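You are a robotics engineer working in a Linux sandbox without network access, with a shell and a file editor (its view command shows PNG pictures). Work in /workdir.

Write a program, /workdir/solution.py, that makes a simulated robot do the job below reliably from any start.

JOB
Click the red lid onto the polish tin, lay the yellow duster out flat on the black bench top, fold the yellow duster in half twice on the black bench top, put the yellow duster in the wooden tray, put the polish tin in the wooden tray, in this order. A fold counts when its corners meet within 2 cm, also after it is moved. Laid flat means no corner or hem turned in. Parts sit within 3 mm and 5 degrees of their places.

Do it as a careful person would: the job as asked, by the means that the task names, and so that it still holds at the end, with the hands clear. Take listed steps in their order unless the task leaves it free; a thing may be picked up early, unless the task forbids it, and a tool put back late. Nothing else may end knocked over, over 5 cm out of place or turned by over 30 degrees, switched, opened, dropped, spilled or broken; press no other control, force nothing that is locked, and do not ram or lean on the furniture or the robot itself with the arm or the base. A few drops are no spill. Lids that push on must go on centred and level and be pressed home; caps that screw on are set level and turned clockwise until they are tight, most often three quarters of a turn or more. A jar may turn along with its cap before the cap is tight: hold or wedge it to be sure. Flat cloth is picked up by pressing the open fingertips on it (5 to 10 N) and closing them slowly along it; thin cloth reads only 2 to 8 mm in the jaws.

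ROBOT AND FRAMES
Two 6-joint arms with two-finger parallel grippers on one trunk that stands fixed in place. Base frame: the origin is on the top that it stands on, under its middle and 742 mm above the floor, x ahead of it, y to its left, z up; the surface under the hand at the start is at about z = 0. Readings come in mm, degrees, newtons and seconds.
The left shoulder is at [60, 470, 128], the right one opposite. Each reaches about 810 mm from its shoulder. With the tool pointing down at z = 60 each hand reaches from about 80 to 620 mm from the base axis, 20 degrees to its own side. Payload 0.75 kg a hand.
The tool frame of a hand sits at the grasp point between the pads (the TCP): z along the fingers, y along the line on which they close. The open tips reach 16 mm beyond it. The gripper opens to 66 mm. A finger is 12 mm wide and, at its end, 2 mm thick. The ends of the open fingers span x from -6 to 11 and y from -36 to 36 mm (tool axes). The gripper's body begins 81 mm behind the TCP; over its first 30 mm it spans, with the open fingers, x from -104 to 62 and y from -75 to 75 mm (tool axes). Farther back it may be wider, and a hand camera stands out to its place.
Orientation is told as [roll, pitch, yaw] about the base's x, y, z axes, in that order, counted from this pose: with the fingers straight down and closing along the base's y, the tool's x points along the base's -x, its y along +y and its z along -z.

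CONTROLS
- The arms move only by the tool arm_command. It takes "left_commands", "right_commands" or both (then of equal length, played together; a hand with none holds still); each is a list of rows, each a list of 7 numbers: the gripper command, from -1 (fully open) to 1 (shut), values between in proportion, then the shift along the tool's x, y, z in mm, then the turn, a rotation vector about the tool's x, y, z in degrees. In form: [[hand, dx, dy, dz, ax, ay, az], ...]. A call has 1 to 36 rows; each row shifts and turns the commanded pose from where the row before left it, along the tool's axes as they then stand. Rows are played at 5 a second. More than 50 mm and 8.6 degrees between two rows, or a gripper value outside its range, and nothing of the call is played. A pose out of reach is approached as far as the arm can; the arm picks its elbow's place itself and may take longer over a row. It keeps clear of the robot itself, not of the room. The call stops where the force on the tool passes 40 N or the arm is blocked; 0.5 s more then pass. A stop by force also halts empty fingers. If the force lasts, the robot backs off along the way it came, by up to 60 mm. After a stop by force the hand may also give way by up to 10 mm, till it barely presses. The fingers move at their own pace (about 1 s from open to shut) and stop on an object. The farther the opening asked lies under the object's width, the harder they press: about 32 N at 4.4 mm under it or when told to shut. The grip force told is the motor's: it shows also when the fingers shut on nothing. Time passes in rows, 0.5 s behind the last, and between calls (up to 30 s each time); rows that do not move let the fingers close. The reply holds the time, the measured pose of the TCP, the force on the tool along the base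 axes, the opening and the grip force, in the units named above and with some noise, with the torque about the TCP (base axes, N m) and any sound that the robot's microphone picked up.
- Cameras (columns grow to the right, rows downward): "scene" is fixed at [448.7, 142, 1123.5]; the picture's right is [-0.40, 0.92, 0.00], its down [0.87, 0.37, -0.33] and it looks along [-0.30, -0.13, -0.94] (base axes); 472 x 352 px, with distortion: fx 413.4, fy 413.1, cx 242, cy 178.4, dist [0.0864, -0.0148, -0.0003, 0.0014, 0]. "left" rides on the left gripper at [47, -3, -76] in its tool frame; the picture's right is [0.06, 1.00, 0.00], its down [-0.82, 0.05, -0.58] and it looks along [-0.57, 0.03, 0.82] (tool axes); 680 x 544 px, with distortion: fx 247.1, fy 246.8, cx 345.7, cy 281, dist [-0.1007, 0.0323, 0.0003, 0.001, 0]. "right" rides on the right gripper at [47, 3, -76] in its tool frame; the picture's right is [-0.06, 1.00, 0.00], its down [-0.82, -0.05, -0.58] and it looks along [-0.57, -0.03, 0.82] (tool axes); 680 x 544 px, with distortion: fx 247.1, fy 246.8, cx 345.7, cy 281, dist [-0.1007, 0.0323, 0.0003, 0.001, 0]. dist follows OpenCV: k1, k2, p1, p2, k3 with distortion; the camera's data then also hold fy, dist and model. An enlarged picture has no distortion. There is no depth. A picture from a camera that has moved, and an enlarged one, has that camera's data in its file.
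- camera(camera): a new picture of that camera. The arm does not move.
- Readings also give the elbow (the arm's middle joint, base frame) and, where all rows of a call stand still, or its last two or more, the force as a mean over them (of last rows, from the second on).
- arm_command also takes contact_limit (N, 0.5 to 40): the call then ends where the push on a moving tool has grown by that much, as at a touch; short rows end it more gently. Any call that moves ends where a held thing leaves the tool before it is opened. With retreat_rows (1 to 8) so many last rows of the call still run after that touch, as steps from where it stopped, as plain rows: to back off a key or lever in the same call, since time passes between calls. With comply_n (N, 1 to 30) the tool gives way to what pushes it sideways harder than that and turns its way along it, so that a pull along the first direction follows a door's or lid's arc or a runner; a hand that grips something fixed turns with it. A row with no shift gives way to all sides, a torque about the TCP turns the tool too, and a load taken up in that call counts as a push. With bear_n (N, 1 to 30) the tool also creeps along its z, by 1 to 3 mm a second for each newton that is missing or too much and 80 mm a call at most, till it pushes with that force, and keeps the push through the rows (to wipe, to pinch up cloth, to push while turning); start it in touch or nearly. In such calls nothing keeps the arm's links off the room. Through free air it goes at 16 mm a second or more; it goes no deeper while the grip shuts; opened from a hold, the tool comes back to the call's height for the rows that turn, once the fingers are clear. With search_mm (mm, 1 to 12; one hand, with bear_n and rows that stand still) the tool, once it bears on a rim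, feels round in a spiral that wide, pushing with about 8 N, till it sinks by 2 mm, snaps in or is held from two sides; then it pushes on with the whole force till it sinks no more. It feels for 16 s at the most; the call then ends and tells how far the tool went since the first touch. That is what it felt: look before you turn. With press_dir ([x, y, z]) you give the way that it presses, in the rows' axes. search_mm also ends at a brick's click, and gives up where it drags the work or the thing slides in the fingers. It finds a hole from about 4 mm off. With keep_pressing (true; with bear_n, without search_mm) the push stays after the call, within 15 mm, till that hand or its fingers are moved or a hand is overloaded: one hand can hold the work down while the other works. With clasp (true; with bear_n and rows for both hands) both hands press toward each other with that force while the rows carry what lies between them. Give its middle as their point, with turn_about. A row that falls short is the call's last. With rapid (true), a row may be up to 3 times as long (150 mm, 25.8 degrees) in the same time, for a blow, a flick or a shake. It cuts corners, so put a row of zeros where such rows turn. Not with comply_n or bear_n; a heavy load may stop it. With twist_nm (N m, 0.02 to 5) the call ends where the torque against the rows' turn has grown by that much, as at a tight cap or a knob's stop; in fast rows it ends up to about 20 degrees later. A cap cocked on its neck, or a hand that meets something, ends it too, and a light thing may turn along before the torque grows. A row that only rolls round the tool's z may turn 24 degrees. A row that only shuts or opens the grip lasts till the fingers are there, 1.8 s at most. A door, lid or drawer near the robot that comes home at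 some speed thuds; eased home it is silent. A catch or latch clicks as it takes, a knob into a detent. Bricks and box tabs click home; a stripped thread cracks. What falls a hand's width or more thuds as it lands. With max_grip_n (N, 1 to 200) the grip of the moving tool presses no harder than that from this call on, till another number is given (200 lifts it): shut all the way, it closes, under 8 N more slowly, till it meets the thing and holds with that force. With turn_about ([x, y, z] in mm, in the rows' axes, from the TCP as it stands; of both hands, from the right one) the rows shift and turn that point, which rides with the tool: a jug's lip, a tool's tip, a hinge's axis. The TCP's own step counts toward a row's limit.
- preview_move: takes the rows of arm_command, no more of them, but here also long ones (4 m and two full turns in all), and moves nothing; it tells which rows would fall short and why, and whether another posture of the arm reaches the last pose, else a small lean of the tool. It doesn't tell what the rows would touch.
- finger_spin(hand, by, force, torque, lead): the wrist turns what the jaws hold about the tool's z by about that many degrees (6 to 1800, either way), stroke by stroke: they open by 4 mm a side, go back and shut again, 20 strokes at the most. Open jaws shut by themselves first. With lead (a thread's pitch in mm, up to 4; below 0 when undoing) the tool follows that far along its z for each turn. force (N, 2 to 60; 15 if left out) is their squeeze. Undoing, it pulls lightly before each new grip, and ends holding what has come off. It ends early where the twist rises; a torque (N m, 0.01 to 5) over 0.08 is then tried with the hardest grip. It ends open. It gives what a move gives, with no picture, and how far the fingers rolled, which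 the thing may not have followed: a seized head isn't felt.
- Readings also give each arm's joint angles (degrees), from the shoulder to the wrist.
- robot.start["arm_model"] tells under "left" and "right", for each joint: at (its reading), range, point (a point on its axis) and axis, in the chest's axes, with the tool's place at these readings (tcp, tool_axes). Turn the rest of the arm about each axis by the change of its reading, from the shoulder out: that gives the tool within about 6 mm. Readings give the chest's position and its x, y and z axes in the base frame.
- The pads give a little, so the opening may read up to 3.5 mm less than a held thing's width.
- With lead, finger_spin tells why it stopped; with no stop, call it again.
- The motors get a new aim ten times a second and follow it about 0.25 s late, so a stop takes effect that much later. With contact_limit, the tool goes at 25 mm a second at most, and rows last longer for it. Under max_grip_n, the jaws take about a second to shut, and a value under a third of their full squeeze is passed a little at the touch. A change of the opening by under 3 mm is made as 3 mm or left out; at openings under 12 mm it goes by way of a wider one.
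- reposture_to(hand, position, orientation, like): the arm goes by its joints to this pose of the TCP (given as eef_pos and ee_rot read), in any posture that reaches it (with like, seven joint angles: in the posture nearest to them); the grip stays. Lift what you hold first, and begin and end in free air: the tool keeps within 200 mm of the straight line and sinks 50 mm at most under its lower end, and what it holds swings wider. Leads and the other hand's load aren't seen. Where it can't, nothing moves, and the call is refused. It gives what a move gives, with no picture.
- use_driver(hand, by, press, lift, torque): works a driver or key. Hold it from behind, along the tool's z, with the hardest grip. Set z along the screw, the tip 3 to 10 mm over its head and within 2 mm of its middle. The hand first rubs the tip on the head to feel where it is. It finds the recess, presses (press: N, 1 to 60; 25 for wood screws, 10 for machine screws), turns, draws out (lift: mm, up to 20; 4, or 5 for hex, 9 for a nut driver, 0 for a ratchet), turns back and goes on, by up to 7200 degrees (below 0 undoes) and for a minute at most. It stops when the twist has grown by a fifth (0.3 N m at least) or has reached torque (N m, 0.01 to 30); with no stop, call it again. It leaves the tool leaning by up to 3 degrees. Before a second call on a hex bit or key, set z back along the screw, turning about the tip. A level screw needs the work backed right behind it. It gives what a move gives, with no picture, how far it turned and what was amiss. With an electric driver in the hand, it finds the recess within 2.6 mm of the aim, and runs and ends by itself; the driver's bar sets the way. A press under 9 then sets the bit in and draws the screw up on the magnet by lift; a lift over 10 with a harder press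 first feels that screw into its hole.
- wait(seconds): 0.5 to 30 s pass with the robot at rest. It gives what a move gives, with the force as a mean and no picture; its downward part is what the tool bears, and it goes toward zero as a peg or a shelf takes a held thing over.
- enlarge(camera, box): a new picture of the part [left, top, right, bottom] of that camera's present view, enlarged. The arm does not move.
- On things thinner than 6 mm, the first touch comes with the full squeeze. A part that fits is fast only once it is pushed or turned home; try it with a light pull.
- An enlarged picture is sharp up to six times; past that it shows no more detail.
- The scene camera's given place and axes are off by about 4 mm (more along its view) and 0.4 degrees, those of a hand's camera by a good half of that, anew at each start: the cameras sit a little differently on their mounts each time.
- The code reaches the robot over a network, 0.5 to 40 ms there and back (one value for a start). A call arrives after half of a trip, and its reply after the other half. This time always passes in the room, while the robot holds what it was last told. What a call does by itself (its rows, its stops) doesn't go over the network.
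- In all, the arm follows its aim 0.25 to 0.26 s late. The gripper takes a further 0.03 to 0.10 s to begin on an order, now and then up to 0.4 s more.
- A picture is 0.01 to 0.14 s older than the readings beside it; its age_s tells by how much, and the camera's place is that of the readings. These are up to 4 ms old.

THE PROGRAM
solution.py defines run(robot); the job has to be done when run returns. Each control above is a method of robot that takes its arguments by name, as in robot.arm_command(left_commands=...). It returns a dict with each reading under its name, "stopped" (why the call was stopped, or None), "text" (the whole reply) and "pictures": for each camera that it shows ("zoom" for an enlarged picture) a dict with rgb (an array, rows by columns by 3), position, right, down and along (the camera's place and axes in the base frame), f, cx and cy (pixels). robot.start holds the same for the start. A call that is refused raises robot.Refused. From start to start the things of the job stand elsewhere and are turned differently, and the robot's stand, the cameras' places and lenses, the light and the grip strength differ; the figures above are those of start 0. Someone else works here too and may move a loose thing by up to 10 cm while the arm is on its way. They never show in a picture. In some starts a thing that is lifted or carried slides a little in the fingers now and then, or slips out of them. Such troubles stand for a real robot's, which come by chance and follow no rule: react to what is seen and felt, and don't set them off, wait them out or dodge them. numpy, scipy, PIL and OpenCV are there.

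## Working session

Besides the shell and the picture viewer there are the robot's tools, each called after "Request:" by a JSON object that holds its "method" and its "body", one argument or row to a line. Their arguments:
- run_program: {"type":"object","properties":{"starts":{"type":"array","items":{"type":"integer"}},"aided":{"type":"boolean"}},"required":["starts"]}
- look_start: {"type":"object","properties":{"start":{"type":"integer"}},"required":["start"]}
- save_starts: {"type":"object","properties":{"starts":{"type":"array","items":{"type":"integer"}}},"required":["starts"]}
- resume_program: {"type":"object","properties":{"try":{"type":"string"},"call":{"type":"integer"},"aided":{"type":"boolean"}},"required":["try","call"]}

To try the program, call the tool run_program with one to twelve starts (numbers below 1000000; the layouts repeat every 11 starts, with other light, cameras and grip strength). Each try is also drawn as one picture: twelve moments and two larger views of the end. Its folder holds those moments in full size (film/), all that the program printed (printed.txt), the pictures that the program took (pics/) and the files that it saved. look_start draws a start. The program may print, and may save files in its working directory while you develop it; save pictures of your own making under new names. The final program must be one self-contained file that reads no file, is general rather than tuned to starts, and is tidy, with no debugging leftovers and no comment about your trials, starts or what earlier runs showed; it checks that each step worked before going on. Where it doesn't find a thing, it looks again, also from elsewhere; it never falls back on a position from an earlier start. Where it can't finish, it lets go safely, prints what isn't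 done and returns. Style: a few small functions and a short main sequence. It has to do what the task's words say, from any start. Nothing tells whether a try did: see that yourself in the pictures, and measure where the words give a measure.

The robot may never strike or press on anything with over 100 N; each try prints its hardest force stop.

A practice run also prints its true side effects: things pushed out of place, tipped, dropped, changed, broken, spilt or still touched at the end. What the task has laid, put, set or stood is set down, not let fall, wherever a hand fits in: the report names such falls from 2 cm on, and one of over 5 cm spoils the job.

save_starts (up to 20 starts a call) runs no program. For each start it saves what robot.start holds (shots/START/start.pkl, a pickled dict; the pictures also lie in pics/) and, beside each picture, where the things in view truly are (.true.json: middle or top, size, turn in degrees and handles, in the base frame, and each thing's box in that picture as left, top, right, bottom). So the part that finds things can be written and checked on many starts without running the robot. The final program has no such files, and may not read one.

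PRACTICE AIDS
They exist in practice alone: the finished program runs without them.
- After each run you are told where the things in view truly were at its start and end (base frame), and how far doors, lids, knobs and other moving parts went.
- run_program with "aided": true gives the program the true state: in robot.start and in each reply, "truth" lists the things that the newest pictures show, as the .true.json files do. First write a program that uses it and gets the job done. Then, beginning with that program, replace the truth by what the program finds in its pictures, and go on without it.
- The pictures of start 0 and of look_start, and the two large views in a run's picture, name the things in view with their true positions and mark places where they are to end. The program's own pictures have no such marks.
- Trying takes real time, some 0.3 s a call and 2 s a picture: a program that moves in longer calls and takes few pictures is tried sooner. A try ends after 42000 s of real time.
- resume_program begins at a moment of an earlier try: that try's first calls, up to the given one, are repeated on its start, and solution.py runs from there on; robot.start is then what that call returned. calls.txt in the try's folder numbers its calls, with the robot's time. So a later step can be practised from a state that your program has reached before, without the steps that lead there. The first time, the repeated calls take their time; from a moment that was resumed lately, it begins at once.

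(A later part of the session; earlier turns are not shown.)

```bash
cd /workdir; cat runs/048_start100/log.txt; ls runs/048_start100
```

```text
   duster LIE 1 t=274 cover=0.998 sides=[309.7 310.6 301.5 308.6] frame=[319.1 316.9] [[71, -323, 1], [79, -11, 1], [394, -18, 2], [386, -321, 6]] open 0.98 top 9.0 pairs 312 all 444 xy 444
> fold_once t=274 .
   pinch t=295 (47, 10, 0) True left at [233.7 -22.5] closing -2 lean 0 w=2.7 right at [ 224.6 -319.7] closing 178 lean 0 w=2.5
   duster hang w=[2.5, 2.5] [[392, -237, 20], [82, -261, 40], [83, -259, 29], [383, -226, 20]] open 0.11 top 182.0 pairs 14 all 312 xy 311
< fold_once True
   duster LIE 2 t=310 cover=0.500 sides=[316.7 152.6 310.5 151.1] frame=[320.8 157.3] [[401, -165, 2], [88, -172, 1], [84, -165, 1], [395, -156, 1]] open 0.51 top 17.0 pairs 11 all 317 xy 317
> fold_again t=310 .
   pinch t=334 (46, 21, 28) True left at [237.1 -37.9] closing 1 lean 30 w=2.9 right at [ 239.8 -150.9] closing -179 lean 30 w=3.2
   duster hang w=[2.7, 3.2] [[516, -165, 21], [504, -164, 25], [504, -160, 17], [517, -155, 19]] open 0.07 top 177.0 pairs 10 all 17 xy 16
< fold_again True
   duster LIE 3 t=348 cover=0.254 sides=[153.1 151.6 150.6 151.1] frame=[158.9 169.7] [[335, -159, 1], [329, -148, 2], [335, -141, 2], [337, -147, 3]] open 0.27 top 24.0 pairs 12 all 18 xy 18
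carry lean 0.0 bite 30 bow 0 out [-1. -0.  0.] end [170. -75.   0.]
   pinch t=364 (46, 9, 0) True right at [186.7 -80.6] closing -179 lean 6 w=4.2
   duster up [[336, -162, 1], [335, -151, 2], [340, -144, 2], [343, -150, 4]] open 0.24 top 32.0 pairs 11 all 18 xy 18
   duster hang [[375, -138, 13], [334, -147, 7], [336, -148, 7], [364, -135, 6]] open 0.08 top 164.0 pairs 13 all 42 xy 42
   duster down [[332, -158, 2], [322, -151, 1], [320, -152, 2], [337, -144, 1]] open 0.24 top 35.0 pairs 15 all 19 xy 19
   duster LIE 4 t=379 cover=0.244 sides=[152.3 151.3 144.8 150.8] frame=[162.6 157. ] [[333, -158, 2], [322, -151, 1], [321, -153, 2], [337, -144, 1]] open 0.26 top 30.0 pairs 15 all 18 xy 18
carry lean 8.999999999999984 bite 30 bow -35 out [-1.  0.  0.] end [170. -75.   0.]
   pinch t=394 (46, 9, 0) True right at [190.4 -75.2] closing 178 lean 11 w=3.5
   duster up [[332, -163, 3], [323, -157, 1], [322, -158, 2], [338, -150, 1]] open 0.23 top 39.0 pairs 14 all 18 xy 18
   duster hang [[345, -150, 22], [330, -144, 23], [330, -146, 25], [337, -141, 21]] open 0.07 top 176.0 pairs 12 all 16 xy 16
   duster down [[326, -151, 1], [307, -146, 1], [314, -146, 2], [325, -142, 1]] open 0.23 top 44.0 pairs 9 all 20 xy 20
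   duster LIE 5 t=409 cover=0.247 sides=[152.9 156.3 143.9 152.7] frame=[162.  162.2] [[326, -151, 1], [307, -146, 1], [314, -146, 2], [325, -142, 1]] open 0.26 top 30.0 pairs 9 all 20 xy 20
   tray [142. 230.   0.] 6 [145.0, 232.0, 14.0]
carry lean 14.999999999999996 bite 22 bow -18 out [-1.  0.  0.] end [ 98.2 225.4   6. ]
   pinch t=427 (38, 9, 0) True left at [175.9 -78.4] closing -1 lean 16 w=4.3
   duster up [[316, -150, 3], [308, -144, 1], [314, -143, 2], [325, -138, 2]] open 0.23 top 25.0 pairs 12 all 18 xy 18
   duster hang [[263, 198, 19], [257, 182, 13], [259, 175, 16], [259, 191, 7]] open 0.09 top 172.0 pairs 14 all 24 xy 23
   duster down [[265, 196, 9], [249, 174, 10], [255, 174, 12], [268, 194, 7]] open 0.23 top 48.0 pairs 6 all 28 xy 28
   duster LIE 6 t=442 cover=0.237 sides=[150.1 152.4 144.7 145.8] frame=[160.8 159.8] [[268, 192, 8], [249, 174, 9], [256, 174, 11], [268, 194, 7]] open 0.25 top 41.0 pairs 7 all 28 xy 28
   tray [142. 230.   0.] 6 [145.0, 232.0, 14.0]
gap [35.6 37.9]
> steer t=442 left [151.2 260.6   6. ] [210.3 210.6   6. ] 0
   duster LIE 7 t=456 cover=0.220 sides=[141.2 148.5 143.4 146.3] frame=[156.1 149.8] [[309, 150, 8], [295, 135, 10], [301, 136, 11], [308, 151, 7]] open 0.24 top 40.0 pairs 6 all 21 xy 21
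   tray [142. 234.   0.] 6 [145.0, 232.0, 14.0]
calls.txt
film
film.png
k_01hang.pkl
k_01hang.png
k_01lie.pkl
k_01lie.png
k_02hang.pkl
k_02hang.png
k_02lie.pkl
k_02lie.png
k_03down.pkl
k_03down.png
k_03hang.pkl
k_03hang.png
k_03hangn.pkl
k_03hangn.png
k_03lie.pkl
k_03lie.png
k_03up.pkl
k_03up.png
k_04down.pkl
k_04down.png
k_04hang.pkl
k_04hang.png
k_04hangn.pkl
k_04hangn.png
k_04lie.pkl
k_04lie.png
k_04up.pkl
k_04up.png
k_05down.pkl
k_05down.png
k_05hang.pkl
k_05hang.png
k_05hangn.pkl
k_05hangn.png
k_05lie.pkl
k_05lie.png
k_05up.pkl
k_05up.png
k_06lie.pkl
k_06lie.png
k_07lie.pkl
k_07lie.png
log.txt
pics
printed.txt
solution.py
t_01lie.pkl
t_02lie.pkl
t_03lie.pkl
t_04lie.pkl
t_05lie.pkl
t_06lie.pkl
t_07lie.pkl
```

```bash
cd /workdir/runs/048_start100; python3 - <<'EOF'
import cv2, numpy as np
names=['03lie','03up','03hang','03hangn','04lie','04up','04hangn','05lie','05hang','05down','06lie','07lie']
ims=[cv2.resize(cv2.imread(f'k_{n}.png'),(440,380)) for n in names]
for i,n in zip(ims,names): cv2.putText(i,n,(5,20),0,0.7,(255,255,255),2)
cv2.imwrite('/tmp/v048.png',np.vstack([np.hstack(ims[k:k+4]) for k in (0,4,8)]))
EOF
```

```text
(no output)
```

View /tmp/v048.png

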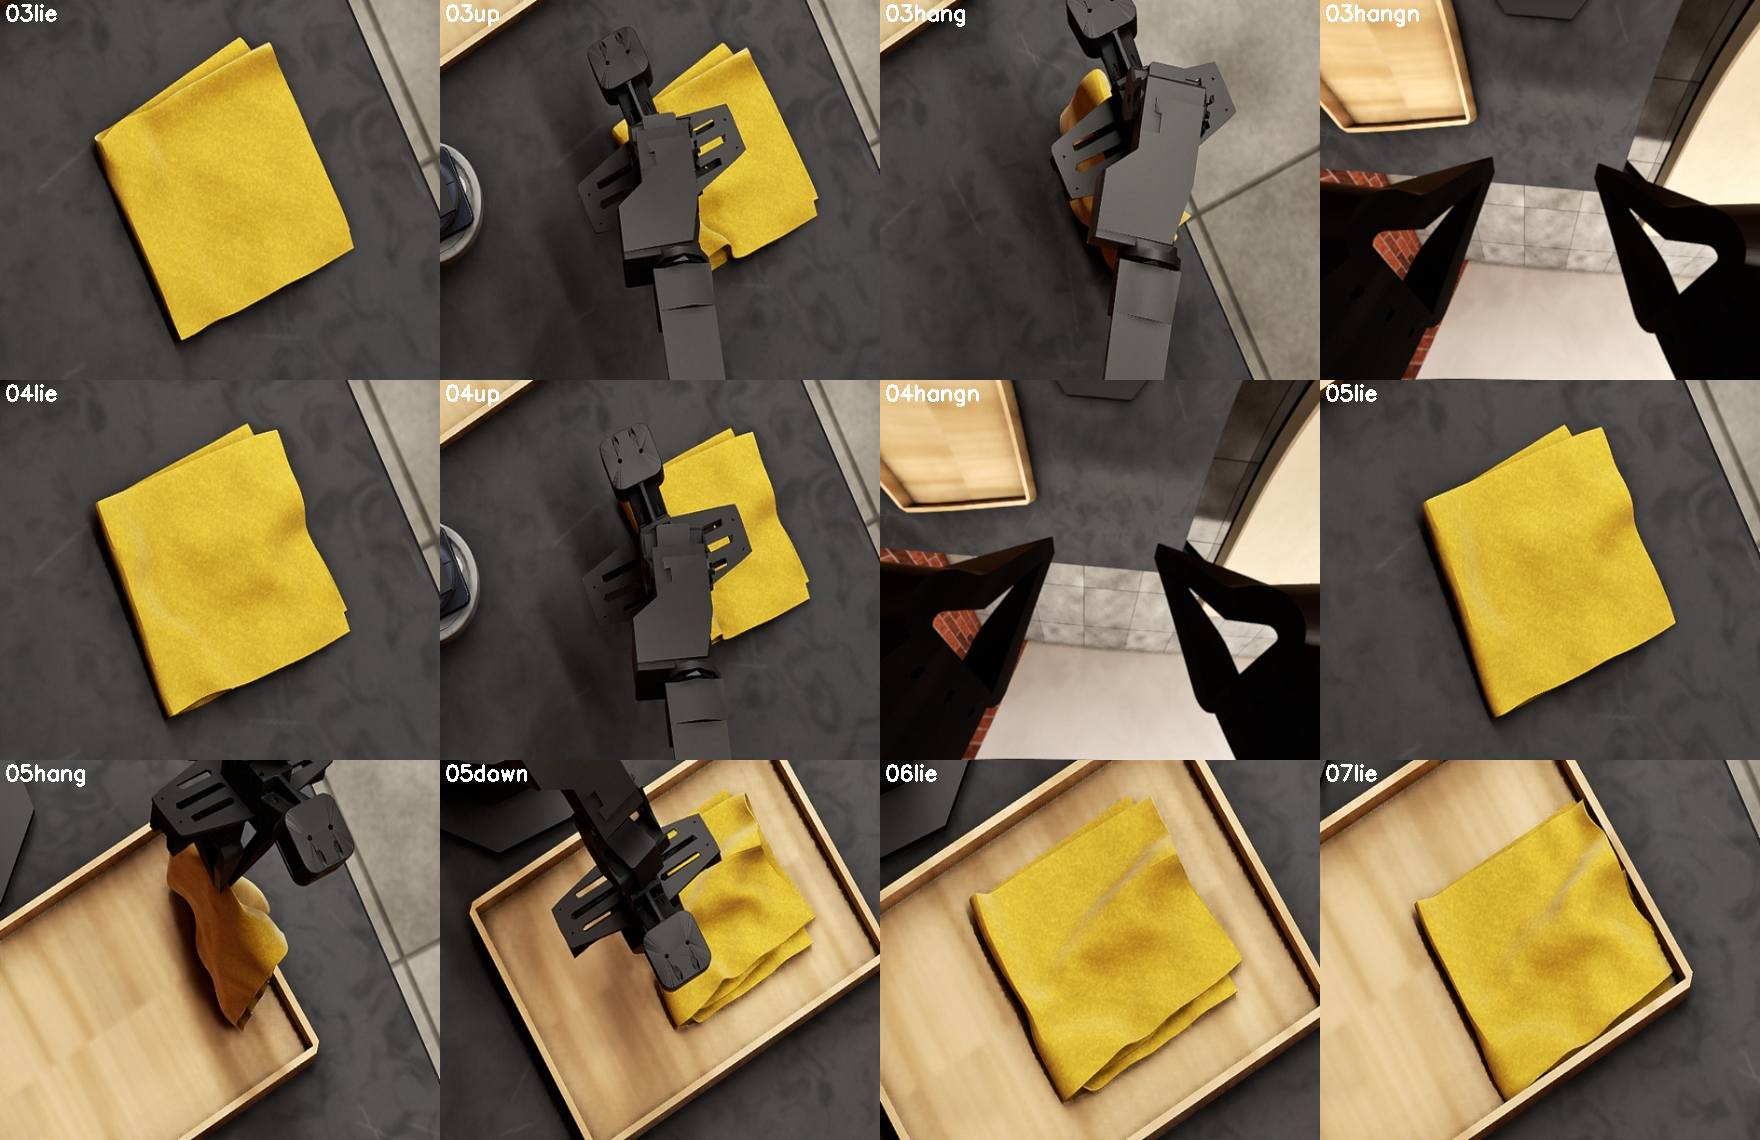

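```bash
cd /workdir; ls runs/048_start100/pics | head -12; ls runs/048_start100/pics | wc -l; head -c 900 runs/048_start100/pics/$(ls runs/048_start100/pics | grep json | sed -n 3p); echo; head -5 runs/048_start100/calls.txt; cat src/f_tin.py; cat runs/044_start102/log.txt | head -60
```

```text
242_scene.json
242_scene.png
243_scene.json
243_scene.png
244_zoom.json
244_zoom.png
245_scene.json
245_scene.png
251_scene.json
251_scene.png
261_right.json
261_right.png
90
{"position": [49.2, -190.8, 1531.0], "right": [0.9095, -0.4158, 0.0], "down": [-0.4064, -0.889, -0.2109], "along": [0.0877, 0.1918, -0.9775], "f": 1116.5, "cx": 123.5, "cy": 12.2, "age_s": 0.014}
1 1.8 s arm_command
2 1.8 s camera
3 2.9 s enlarge
4 2.9 s enlarge
5 2.9 s enlarge


# ---------------------------------------------------------------- the tin

def facing(hand, point):
    return aim(outward(hand, point))


def sight(rig, hand, thing, place=None):
    """Hover over a round thing till the hand's camera has it right below. The middle of its top."""
    for _ in range(6):
        if place is None:
            park(rig)
            place = search(rig, lambda picture: find_round(picture, thing), thing.name)[0]
        hover = at(place, thing.top + 60), facing(hand, place), WIDEST
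        if norm(rig.pose(hand)[0] - hover[0]) > 90 or norm((rig.pose(hand)[0] - place)[:2]) > 20:
            rise(rig)
            rig.swing({hand: (at(place, 130), *hover[1:])})
        rig.move({hand: [hover]}, pace=25, ease=True, rest=2)
        found = find_round(rig.look(hand), thing, 0.1, 0.6)
        if found and norm(found[0] - place) < 15:
            return found[0]
        place = found and found[0]
    raise Trouble(f"the {thing.name} cannot be made out from above")


def holds_round(rig, hand):
    return 50 < rig.width(hand) < 61


def take(rig, hand, thing, height, place=None):
    """Close the fingers round a thing, their tips at this height. The middle of its top."""
    for _ in range(4):
        place = sight(rig, hand, thing, place)
        above, down = [tipped(at(place, z), facing(hand, place)) for z in (thing.top + 8, height)]
        rig.move({hand: [above]}, pace=20, ease=True)
        rig.settle({hand: above}, 1.5, 5)
        rig.move({hand: [down]}, pace=8)
        if rig.settle({hand: down}, 2.5, 2):
            rig.grip([hand], 0)
            if holds_round(rig, hand):
                return place
            rig.grip([hand], WIDEST)
    raise Trouble(f"the {thing.name} cannot be grasped")


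def carry(rig, hand, goal):
    """Lift what the hand holds to the height of a pose, and take it over there. True if it is still held."""
    point, rot = rig.pose(hand)
    rig.move({hand: [(at(point, goal[0][2]), rot)]}, pace=15)
    if holds_round(rig, hand):
        rig.move({hand: [goal]}, pace=30, rest=2)
    return holds_round(rig, hand)


def set_down(rig, hand, spot, height):
    """Carry what the hand holds with the fingertips at `height`, lower them to a spot and let go."""
    if carry(rig, hand, tipped(at(spot, height), aim(0))):
        rig.move({hand: [tipped(spot, aim(0))]}, pace=8, ease=True)
        rig.grip([hand], WIDEST)


def lid_in_hand(rig, hand, picture, held):
    """The middle of the held lid's top in the tool's axes, starting from a guess."""
    point, rot = rig.pose(hand)
    top = (point + rot @ held)[2]
    found = find_round(picture, LID._replace(low=top - 11.5, top=top), least=0.5)
    if found is None:
        return held
    return rot.T @ (picture["position"] + (found[0] - picture["position"]) * HELD_LID_RADIUS / found[1] - point)


def seat_lid(rig, hand, tin, held):
    """Lower the held lid onto the tin. True if it went over the neck rather than landing on the rim."""
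    rot = facing(hand, tin)
    high, over, entering, down = [(at(tin, top) - rot @ held, rot) for top in (64, 53, 46.5, 41.5)]
    rig.move({hand: [high, over]}, pace=18)
    rig.settle({hand: over}, 0.9, 8)
    rig.move({hand: [entering]}, pace=3)
    rig.move({hand: [down]}, pace=3)
    return holds_round(rig, hand) and rig.pose(hand)[0][2] < down[0][2] + 2.1


def lay_lid_aside(rig, hand, tin):
    """Put the held lid on the bench beside the tin."""
    set_down(rig, hand, at(tin + 110 * unit(at(vec(260, 300 * side(hand), 0) - tin, 0)), 2), 55)


def put_lid_on(rig, hand, miss):
    """Take the lid and set it on the tin; where that fails, try again so far off the middle. True if it sits there."""
    tin = sight(rig, hand, TIN)
    lid = take(rig, hand, LID, 3.0)
    point, rot = rig.pose(hand)
    held = rot.T @ (lid - point) * vec(1, 0, 1)
    offsets = [0 * miss, miss, -miss]
    for _ in range(6):
        if not offsets or not carry(rig, hand, tipped(at(tin + 56 * heading(outward(hand, tin)), 62), facing(hand, tin))):
            break
        picture = rig.look(hand)
        found = find_round(picture, TIN)
        expected, tin = tin, (found or search(rig, lambda view: find_round(view, TIN), TIN.name))[0]
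        if found and norm(tin - expected) < 8 and seat_lid(rig, hand, tin + offsets.pop(0), lid_in_hand(rig, hand, picture, held)):
            rig.grip([hand], WIDEST)
            return True
    if holds_round(rig, hand):
        lay_lid_aside(rig, hand, tin)
    return False


def clicked(rig):
    return "snap" in rig.heard or "click" in rig.heard


def press_lid(rig, hand):
    """Press on the middle of the lid with the shut fingers, unless it sits askew. True if it clicked."""
    lid = sight(rig, hand, CLOSED_TIN, at(rig.pose(hand)[0], CLOSED_TIN.top))
    over = *tipped(lid + 6 * Z, facing(hand, lid)), 0.0
    rig.move({hand: [(*raised(over, 15), 0.0)]}, pace=10, rest=2)
    rig.settle({hand: over}, 2)
    for force in (5, 14, 22, 30):
        rig.grip([hand], 0, 5, bear_n=force)
        if clicked(rig) or fingertips(rig.pose(hand))[2] > lid[2] + 5.5:
            break
    rig.lift([hand], 60)
    return clicked(rig)


def close_tin(rig):
    hand, rig.heard = rig.near, ""
    for attempt in range(6):
        if put_lid_on(rig, hand, 1.6 * heading(67 * attempt)):
            if press_lid(rig, hand) or press_lid(rig, hand):
                return
            lay_lid_aside(rig, hand, take(rig, hand, LOOSE_LID, 35.0, at(rig.pose(hand)[0], LOOSE_LID.top)))
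    raise Trouble("the lid has not clicked")


def find_tin(rig):
    park(rig)
    return search(rig, lambda picture: find_round(picture, CLOSED_TIN), CLOSED_TIN.name)[0]


def move_tin(rig, hand, place, goal, lift):
    """Stand the closed tin at a goal, lifting it by so much on the way."""
    take(rig, hand, CLOSED_TIN, 16.0, place)
    set_down(rig, hand, goal + 15 * Z, 16 + lift)


def clear_bench(rig):
    """Stand the tin out of the duster's way."""
    for _ in range(5):
        tin = find_tin(rig)
        if tin[1] * side(rig.near) > 490:
            return
        move_tin(rig, rig.near, tin, vec(280, 540 * side(rig.near), 0), 12)
    raise Trouble("the tin is still in the duster's way")
> put_lid_on t=2 right [1.6 0.  0. ]
   STOP t=20 stopped in row 11 (right hand): the held thing left the tool; the commanded pose is now the measured one {'right': (array([ 327.5, -183.6,   60. ]), [1.0, 2.1, 0.8])}
< put_lid_on False
> put_lid_on t=20 right [0.6 1.5 0. ]
< put_lid_on False
> put_lid_on t=75 right [-1.1  1.2  0. ]
< put_lid_on False
> put_lid_on t=132 right [-1.5 -0.6  0. ]
< put_lid_on False
> put_lid_on t=188 right [-0.1 -1.6  0. ]
< put_lid_on False
> put_lid_on t=234 right [ 1.5 -0.7  0. ]
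< put_lid_on False
```

View /workdir/runs/044_start102/film.png

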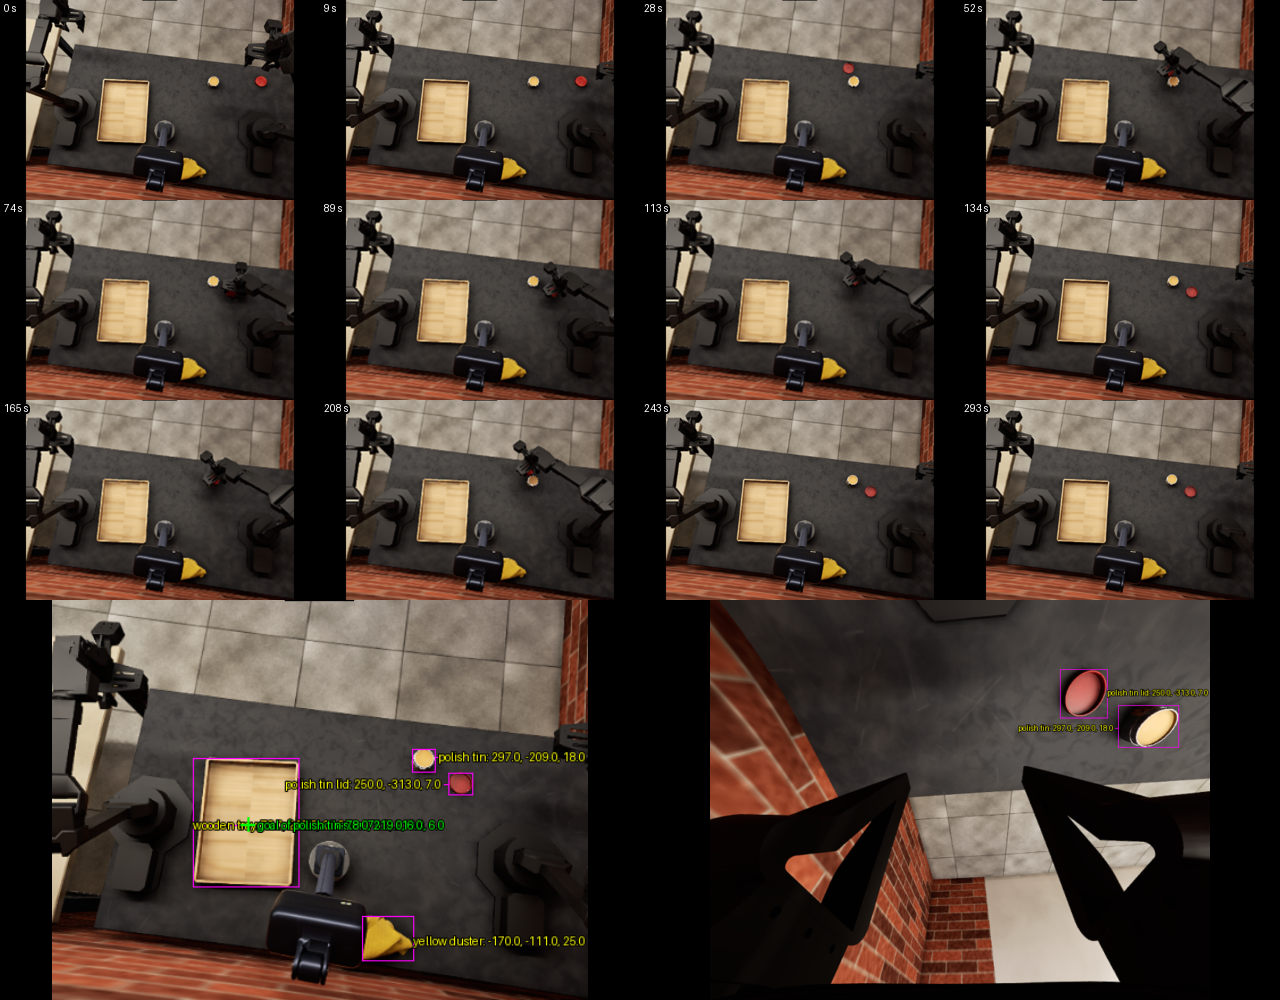

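```bash
cd /workdir; cat dev/o17.py; python3 dev/o17.py 044 | cut -c1-1800
```

```text
import sys,re,glob
run=sys.argv[1]
for d in sorted(glob.glob(f'runs/{run}_start*'),key=lambda d:int(d.split('start')[1])):
    out=[]
    for l in open(d+'/log.txt'):
        if m:=re.search(r'LIE (\d+) t=(\d+) cover=([\d.]+).*?(pairs (\d+) all (\d+) xy (\d+))?$',l):
            c=float(m[3]); out.append(f'{m[1]}:{c*100:.0f}'+(f'({m[5]},{m[6]},{m[7]})' if out and any(k in ' '.join(out[-2:]) for k in ('FOLD','STEER','TOW')) else ''))
        elif m:=re.search(r'> sheet (..) twist (-?\d+)',l): out.append(m[1][0]+('' if abs(int(m[2]))<45 else 't'))
        elif m:=re.search(r'pinch t=\d+ \(.*?\) False',l): out.append('MISS')
        elif m:=re.search(r'^> (fetch|draw_out|fold_once|fold_again|steer|tow|tug|bring_over)',l): out.append({'fetch':'F','draw_out':'D','fold_once':'FOLD1','fold_again':'FOLD2','steer':'STEER','tow':'TOW','tug':'tug','bring_over':'OVER'}[m[1]])
        elif 'DISTURBED' in l: out.append('DIST')
        elif 'STOP' in l and 'row 3 (' not in l: out.append('[blk]' if 'blocked' in l else '[left]' if 'left the' in l else '[force]')
    print(d.split('start')[1],'|',' '.join(out),'\n')
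100 | 1:19 2:19 F 3:37 - 4:34 +t 5:35 tug 6:51 -t 7:50 + 8:48 +t 9:51 -t 10:83 *t 11:75 tug 12:100 FOLD1 13:50(25,325,325) FOLD2 14:29(13,117,117) 15:29(13,117,117) D 16:53 +t 17:60 -t 18:86 * 19:79 tug 20:100 FOLD1 21:50(45,325,325) FOLD2 22:26(44,58,58) 23:26(44,58,58) D 24:26 tug 25:27 D 26:30 tug 27:32 - 28:29 D 29:33 tug 30:34 -t 

101 | 1:16 2:15 F 3:44 - 4:53 +t 5:48 -t 6:55 + 7:59 -t 8:66 + 9:96 - MISS 10:95 - 11:96 tug 12:101 FOLD1 13:51(37,333,333) 14:51(37,333,333) -t 15:50 + 16:46 tug 17:47 +t 18:43 -t 19:42 + 20:44 tug 21:46 - 22:43 + 23:44 - 24:43 D 25:26 tug 26:28 +t DIST 27:29 +t DIST 28:30 D 29:34 tug 30:35 + 31:48 + 

102 | [left] 

103 | 1:12 2:11 F 3:32 D MISS 4:33 - 5:44 D 6:44 +t 7:39 tug 8:55 -t 9:69 -t 10:80 * 11:82 tug 12:93 - 13:94 tug 14:96 *t 15:75 tug 16:98 tug 17:99 FOLD1 18:49(19,316,316) FOLD2 19:27(14,44,44) 20:27(14,44,44) D 21:24 D 22:27 D 23:27 D 24:26 + 25:28 tug 26:33 D 27:34 + 28:44 D 29:30 + 30:36 -t 31:68 + 

104 | 1:17 2:16 F 3:25 D 4:32 tug 5:38 - 6:45 +t 7:54 -t MISS 8:56 -t MISS 9:53 -t 10:84 tug 11:86 * 12:80 tug 13:96 *t MISS 14:89 * 15:76 tug 16:100 tug 17:100 FOLD1 18:50(42,318,318) FOLD2 19:27(35,53,53) 20:28(35,53,53) D 21:33 + 22:38 D 23:41 - 24:42 + 25:64 -t MISS 26:64 -t MISS 27:62 -t MISS 28:62 -t MISS 29:65 -t MISS 30:66 +t 31:69 -t MISS 32:67 -t 

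105 | 1:17 2:16 F 3:35 D 4:54 tug 5:63 - MISS 6:62 - MISS 7:61 - MISS 8:61 +t 9:43 -t 10:58 + 11:90 - MISS 12:90 - MISS 13:87 - MISS 14:85 - MISS 15:82 *t 16:56 tug 17:77 -t MISS 18:75 -t 19:83 tug 20:88 * 21:75 tug 22:90 *t 23:69 tug 24:100 FOLD1 25:50(14,315,314) FOLD2 26:25(7,15,15) STEER 27:25(6,13,13) TOW 28:25(8,18,17) 

106 | 1:22 2:21 F 3:20 D 4:36 + 5:44 - 6:74 tug 7:75 -t MISS 8:73 + 9:79 *t 10:93 tug 11:98 * 12:94 tug 13:98 *t MISS 14:96 *t 15:93 tug 16:98 * 17:95 tug 18:98 * 19:86 tug 20:98 *t MISS 21:93 *t 22:91 tug 23:98 * 24:92 tug 25:98 *t MISS 26:96 *t 27:90 tug 28:96 *t 29:78 tug 30:81 *t 31:76 tug 32:78 tug 

107 | 1:19 2:18 F 3:32 D 4:46 tug 5:51 +t 6:88 tug 7:94 *t 8:79 tug 9:100 * 10:81 tug 11:101 *t 12:78 tug 13:101 FOLD1 14:52(45,327,327) 15:52(45,327,327) -t 16:43 + 17:40 - 18:54 + 19:56 D 20:48 + 21:53 -t 22:76 -t 23:91 * 24:81 tug 25:101 FOLD1 26:50(32,323,323) FOLD2 27:24(33,45,44) STEER 28:24(33,46,44) TOW 29:25(27,42,41) 

108 | 1:14 2:15 F 3:16 4:16 F 5:24 D 6:39 + 7:23 D 8:42 tug 9:48 + 10:42 D 11:59 tug 12:66 +t 13:52 tug 14:60 -t 15:66 + 16:72 -t 17:92 tug 18:96 tug 19:97 tug 20:97 FOLD1 21:49(32,333,333) 22:49(32,333,333) -t 23:45 + 24:40 - 25:48 + 26:77 -t 27:82 * 28:75 tug 29:89 -t 30:90 tug 31:94 *t 32:74 tug 33:98 tug 34:98 FOLD1 35:49(20,317,317) FOLD2 36:26(18,37,35) 

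109 | 1:15 2:14 F 3:22 D 4:28 - 5:35 +t 6:32 tug 7:38 -t 8:94 tug 9:100 FOLD1 10:51(45,340,340) 11:51(45,340,340) -t 12:46 + 13:50 D 14:44 +t 15:59 +t 16:59 tug 17:80 *t 18:68 tug 19:87 *t 20:63 tug 21:100 *t 22:81 tug 23:100 * 24:85 tug 25:101 * 26:82 tug 27:100 tug 28:101 *t 29:82 tug 30:101 FOLD1 31:51(42,317,317) FOLD2 32:28(47,78,78) 33:28(47,78,78) D 

110 | 1:15 2:14 F 3:30 D 4:38 + 5:39 - 6:92 tug 7:95 * 8:80 tug 9:100 *t 10:77 tug 11:100 *t 12:76 tug 13:101 * 14:80 tug 15:101 * 16:83 tug 17:101 *t 18:79 tug 19:100 FOLD1 20:49(28,320,320) FOLD2 21:26(30,34,31) STEER 22:26(30,33,31) TOW 23:25(31,32,29) 

117 | 1:22 2:22 F 3:26 D 4:46 tug 5:56 - 6:54 -t 7:95 *t 8:96 tug 9:99 *t 10:89 tug 11:93 *t 12:89 tug 13:97 *t 14:94 tug 15:98 *t MISS 16:95 *t 17:88 tug 18:96 *t 19:96 tug 20:99 tug 21:100 FOLD1 [left] 22:26(50,203,203) 23:26 D 24:30 + 25:36 D 26:29 tug 27:34 +t 28:22 D 29:51 + 30:71 -t 31:82 *t 
```

```bash
cd /workdir; python3 dev/o17.py 043 | cut -c1-1500
```

```text
100 | 1:19 2:19 F 3:41 - MISS 4:40 - 5:59 + 6:94 *t 7:81 tug 8:100 FOLD1 9:50(12,315,315) FOLD2 10:26(30,32,32) 11:26(30,32,32) - 12:26 D MISS 13:26 - 14:24 D 15:31 tug [force] 16:40 - 17:62 +t 18:84 *t 19:80 tug 20:97 *t 21:80 tug 22:99 tug 23:99 tug 24:100 tug 25:100 *t 26:78 tug 27:101 tug 28:101 tug 29:100 tug 30:100 * 31:80 tug 32:100 tug 

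101 | 1:16 2:16 F 3:41 D 4:42 - 5:79 * 6:80 tug 7:101 *t 8:79 tug 9:101 * 10:84 tug 11:101 * 12:86 tug 13:101 tug 14:98 tug 15:98 FOLD1 16:49(13,315,315) FOLD2 17:25(9,15,15) STEER 18:25(9,13,13) TOW 19:26(12,19,18) 20:26(12,19,18) 21:26 22:26 

102 | 1:7 2:7 F 3:30 + 4:40 D 5:46 tug [force] 6:54 tug 7:54 - 8:96 tug 9:98 *t 10:80 tug 11:100 tug 12:100 tug 13:100 tug 14:100 * 15:86 tug 16:100 *t 17:83 tug 18:101 tug 19:102 FOLD1 20:50(16,315,315) FOLD2 21:26(12,24,23) STEER 22:26(12,24,22) TOW 23:24(18,24,23) 24:24(18,24,23) 25:24 26:24 

103 | 1:12 2:12 F 3:26 D 4:34 - 5:49 + 6:34 -t 7:78 tug 8:80 *t 9:78 tug 10:100 tug 11:100 tug 12:100 FOLD1 13:49(19,315,315) FOLD2 14:26(30,45,43) 15:27(30,45,43) -t 16:31 D 17:32 - 18:49 +t 19:60 - 20:61 tug 21:63 -t 22:91 * 23:79 tug 24:99 FOLD1 25:50(27,310,310) FOLD2 26:30(19,155,155) 27:31(19,155,155) - 28:29 D 29:34 - 

104 | 1:17 2:17 F 3:24 + 4:26 D 5:30 + 6:52 -t 7:61 tug 8:63 -t 9:56 D MISS 10:56 D 11:42 -t 12:53 -t MISS 13:53 -t 14:87 *t 15:70 tug 16:99 *t 17:73 tug 18:99 * 19:85 tug 20:99 * 21:86 tug 22:99 *t 23:78 tug 24:99 *t 25:79 tug 26:99 * 27:85 tug 28:100 tug 29:100 FOLD1 30:50(11,314,314) FOLD2 31:26(25,81,80) 

105 | 1:17 2:16 F 3:25 + 4:71 tug 5:87 *t 6:58 tug [force] 7:100 tug 8:100 tug 9:100 tug 10:100 FOLD1 11:50(11,315,315) FOLD2 12:26(11,13,13) STEER 13:26(11,13,13) TOW 14:25(11,23,22) 15:25(11,23,22) OVER 16:18 + 17:20 - 18:22 D 19:22 D 20:46 + 21:81 - [blk] 22:93 tug 23:95 tug 24:94 tug 25:93 tug 26:94 * 27:85 tug 28:100 tug 29:101 tug 30:101 tug 31:101 FOLD1 32:50(13,321,321) FOLD2 33:29(19,98,98) 34:29(19,98,98) - 35:24 D 

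106 | 1:22 2:21 F 3:26 + 4:34 D 5:29 + 6:60 - 7:66 tug 8:74 -t 9:95 tug 10:99 tug 11:98 *t 12:94 tug 13:98 tug 14:100 FOLD1 15:50(18,320,320) FOLD2 16:30(85,121,121) 17:30(85,121,121) - [left] 18:30 D 19:44 + 20:69 -t MISS 21:68 -t 22:88 * 23:91 tug 24:97 *t 25:92 tug 26:98 tug 27:100 tug 28:100 tug 29:100 FOLD1 30:50(12,316,316) FOLD2 31:25(14,22,22) STEER 32:25(14,21,21) TOW 33:26(19,24,24) 

107 | 1:19 2:18 F 3:33 + 4:21 - DIST 5:35 D 6:43 + 7:57 tug 8:65 - 9:88 *t 10:77 tug 11:100 tug 12:100 FOLD1 13:51(12,313,313) FOLD2 14:25(13,18,11) STEER 15:25(13,18,11) TOW 16:26(9,25,19) 17:27(9,25,19) OVER 18:25 D 19:29 + 20:30 tug 21:32 - 22:46 -t 23:52 -t 24:51 -t 25:50 + 

108 | 1:14 2:14 F 3:31 + 4:36 D MISS 5:38 D 6:33 + 7:38 tug 8:61 + 9:90 *t 10:78 tug 11:98 *t 12:76 tug 13:99 tug 14:100 FOLD1 15:48(21,316,316) FOLD2 16:24(17,22,22) STEER 17:25(17,21,21) TOW 18:24(31,33,32) 19:25(31,33,32) OVER 20:24 - 21:23 D 22:35 - DIST 23:38 -t 24:43 + 25:53 -t MISS 26:53 -t 27:90 tug 28:95 * 29:79 tug 30:98 *t 

109 | 1:15 2:14 F 3:22 D 4:48 tug [force] 5:53 tug [force] 6:57 + 7:83 *t 8:81 tug 9:100 FOLD1 10:50(11,316,316) FOLD2 11:25(12,17,17) STEER 12:25(13,18,17) TOW 13:26(20,21,21) 14:26(20,21,21) 15:26 16:26 

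110 | 1:15 2:17 F [force] 3:19 D 4:34 D 5:34 tug 6:34 - 7:47 -t 8:67 -t 9:64 + 10:71 -t 11:86 * 12:78 tug 13:99 tug 14:100 FOLD1 15:49(8,316,316) FOLD2 16:27(19,30,30) 17:27(19,30,30) - 18:25 D 19:22 tug 20:23 D 21:27 D 22:48 + 23:40 - 24:41 + 25:34 D 26:36 - 27:44 -t DIST 28:43 +t 

117 | 1:22 2:22 F 3:25 D 4:47 tug 5:52 +t 6:84 tug 7:89 *t 8:90 tug [force] 9:95 tug [force] 10:95 tug 11:95 tug 12:96 *t 13:95 tug 14:99 *t MISS 15:96 *t 16:94 tug 17:98 *t 18:97 tug 19:100 tug 20:101 FOLD1 21:50(12,318,318) FOLD2 22:25(13,16,16) STEER 23:25(13,16,16) TOW 24:23(11,21,21) 25:23(11,21,21) 26:23 27:23 
```

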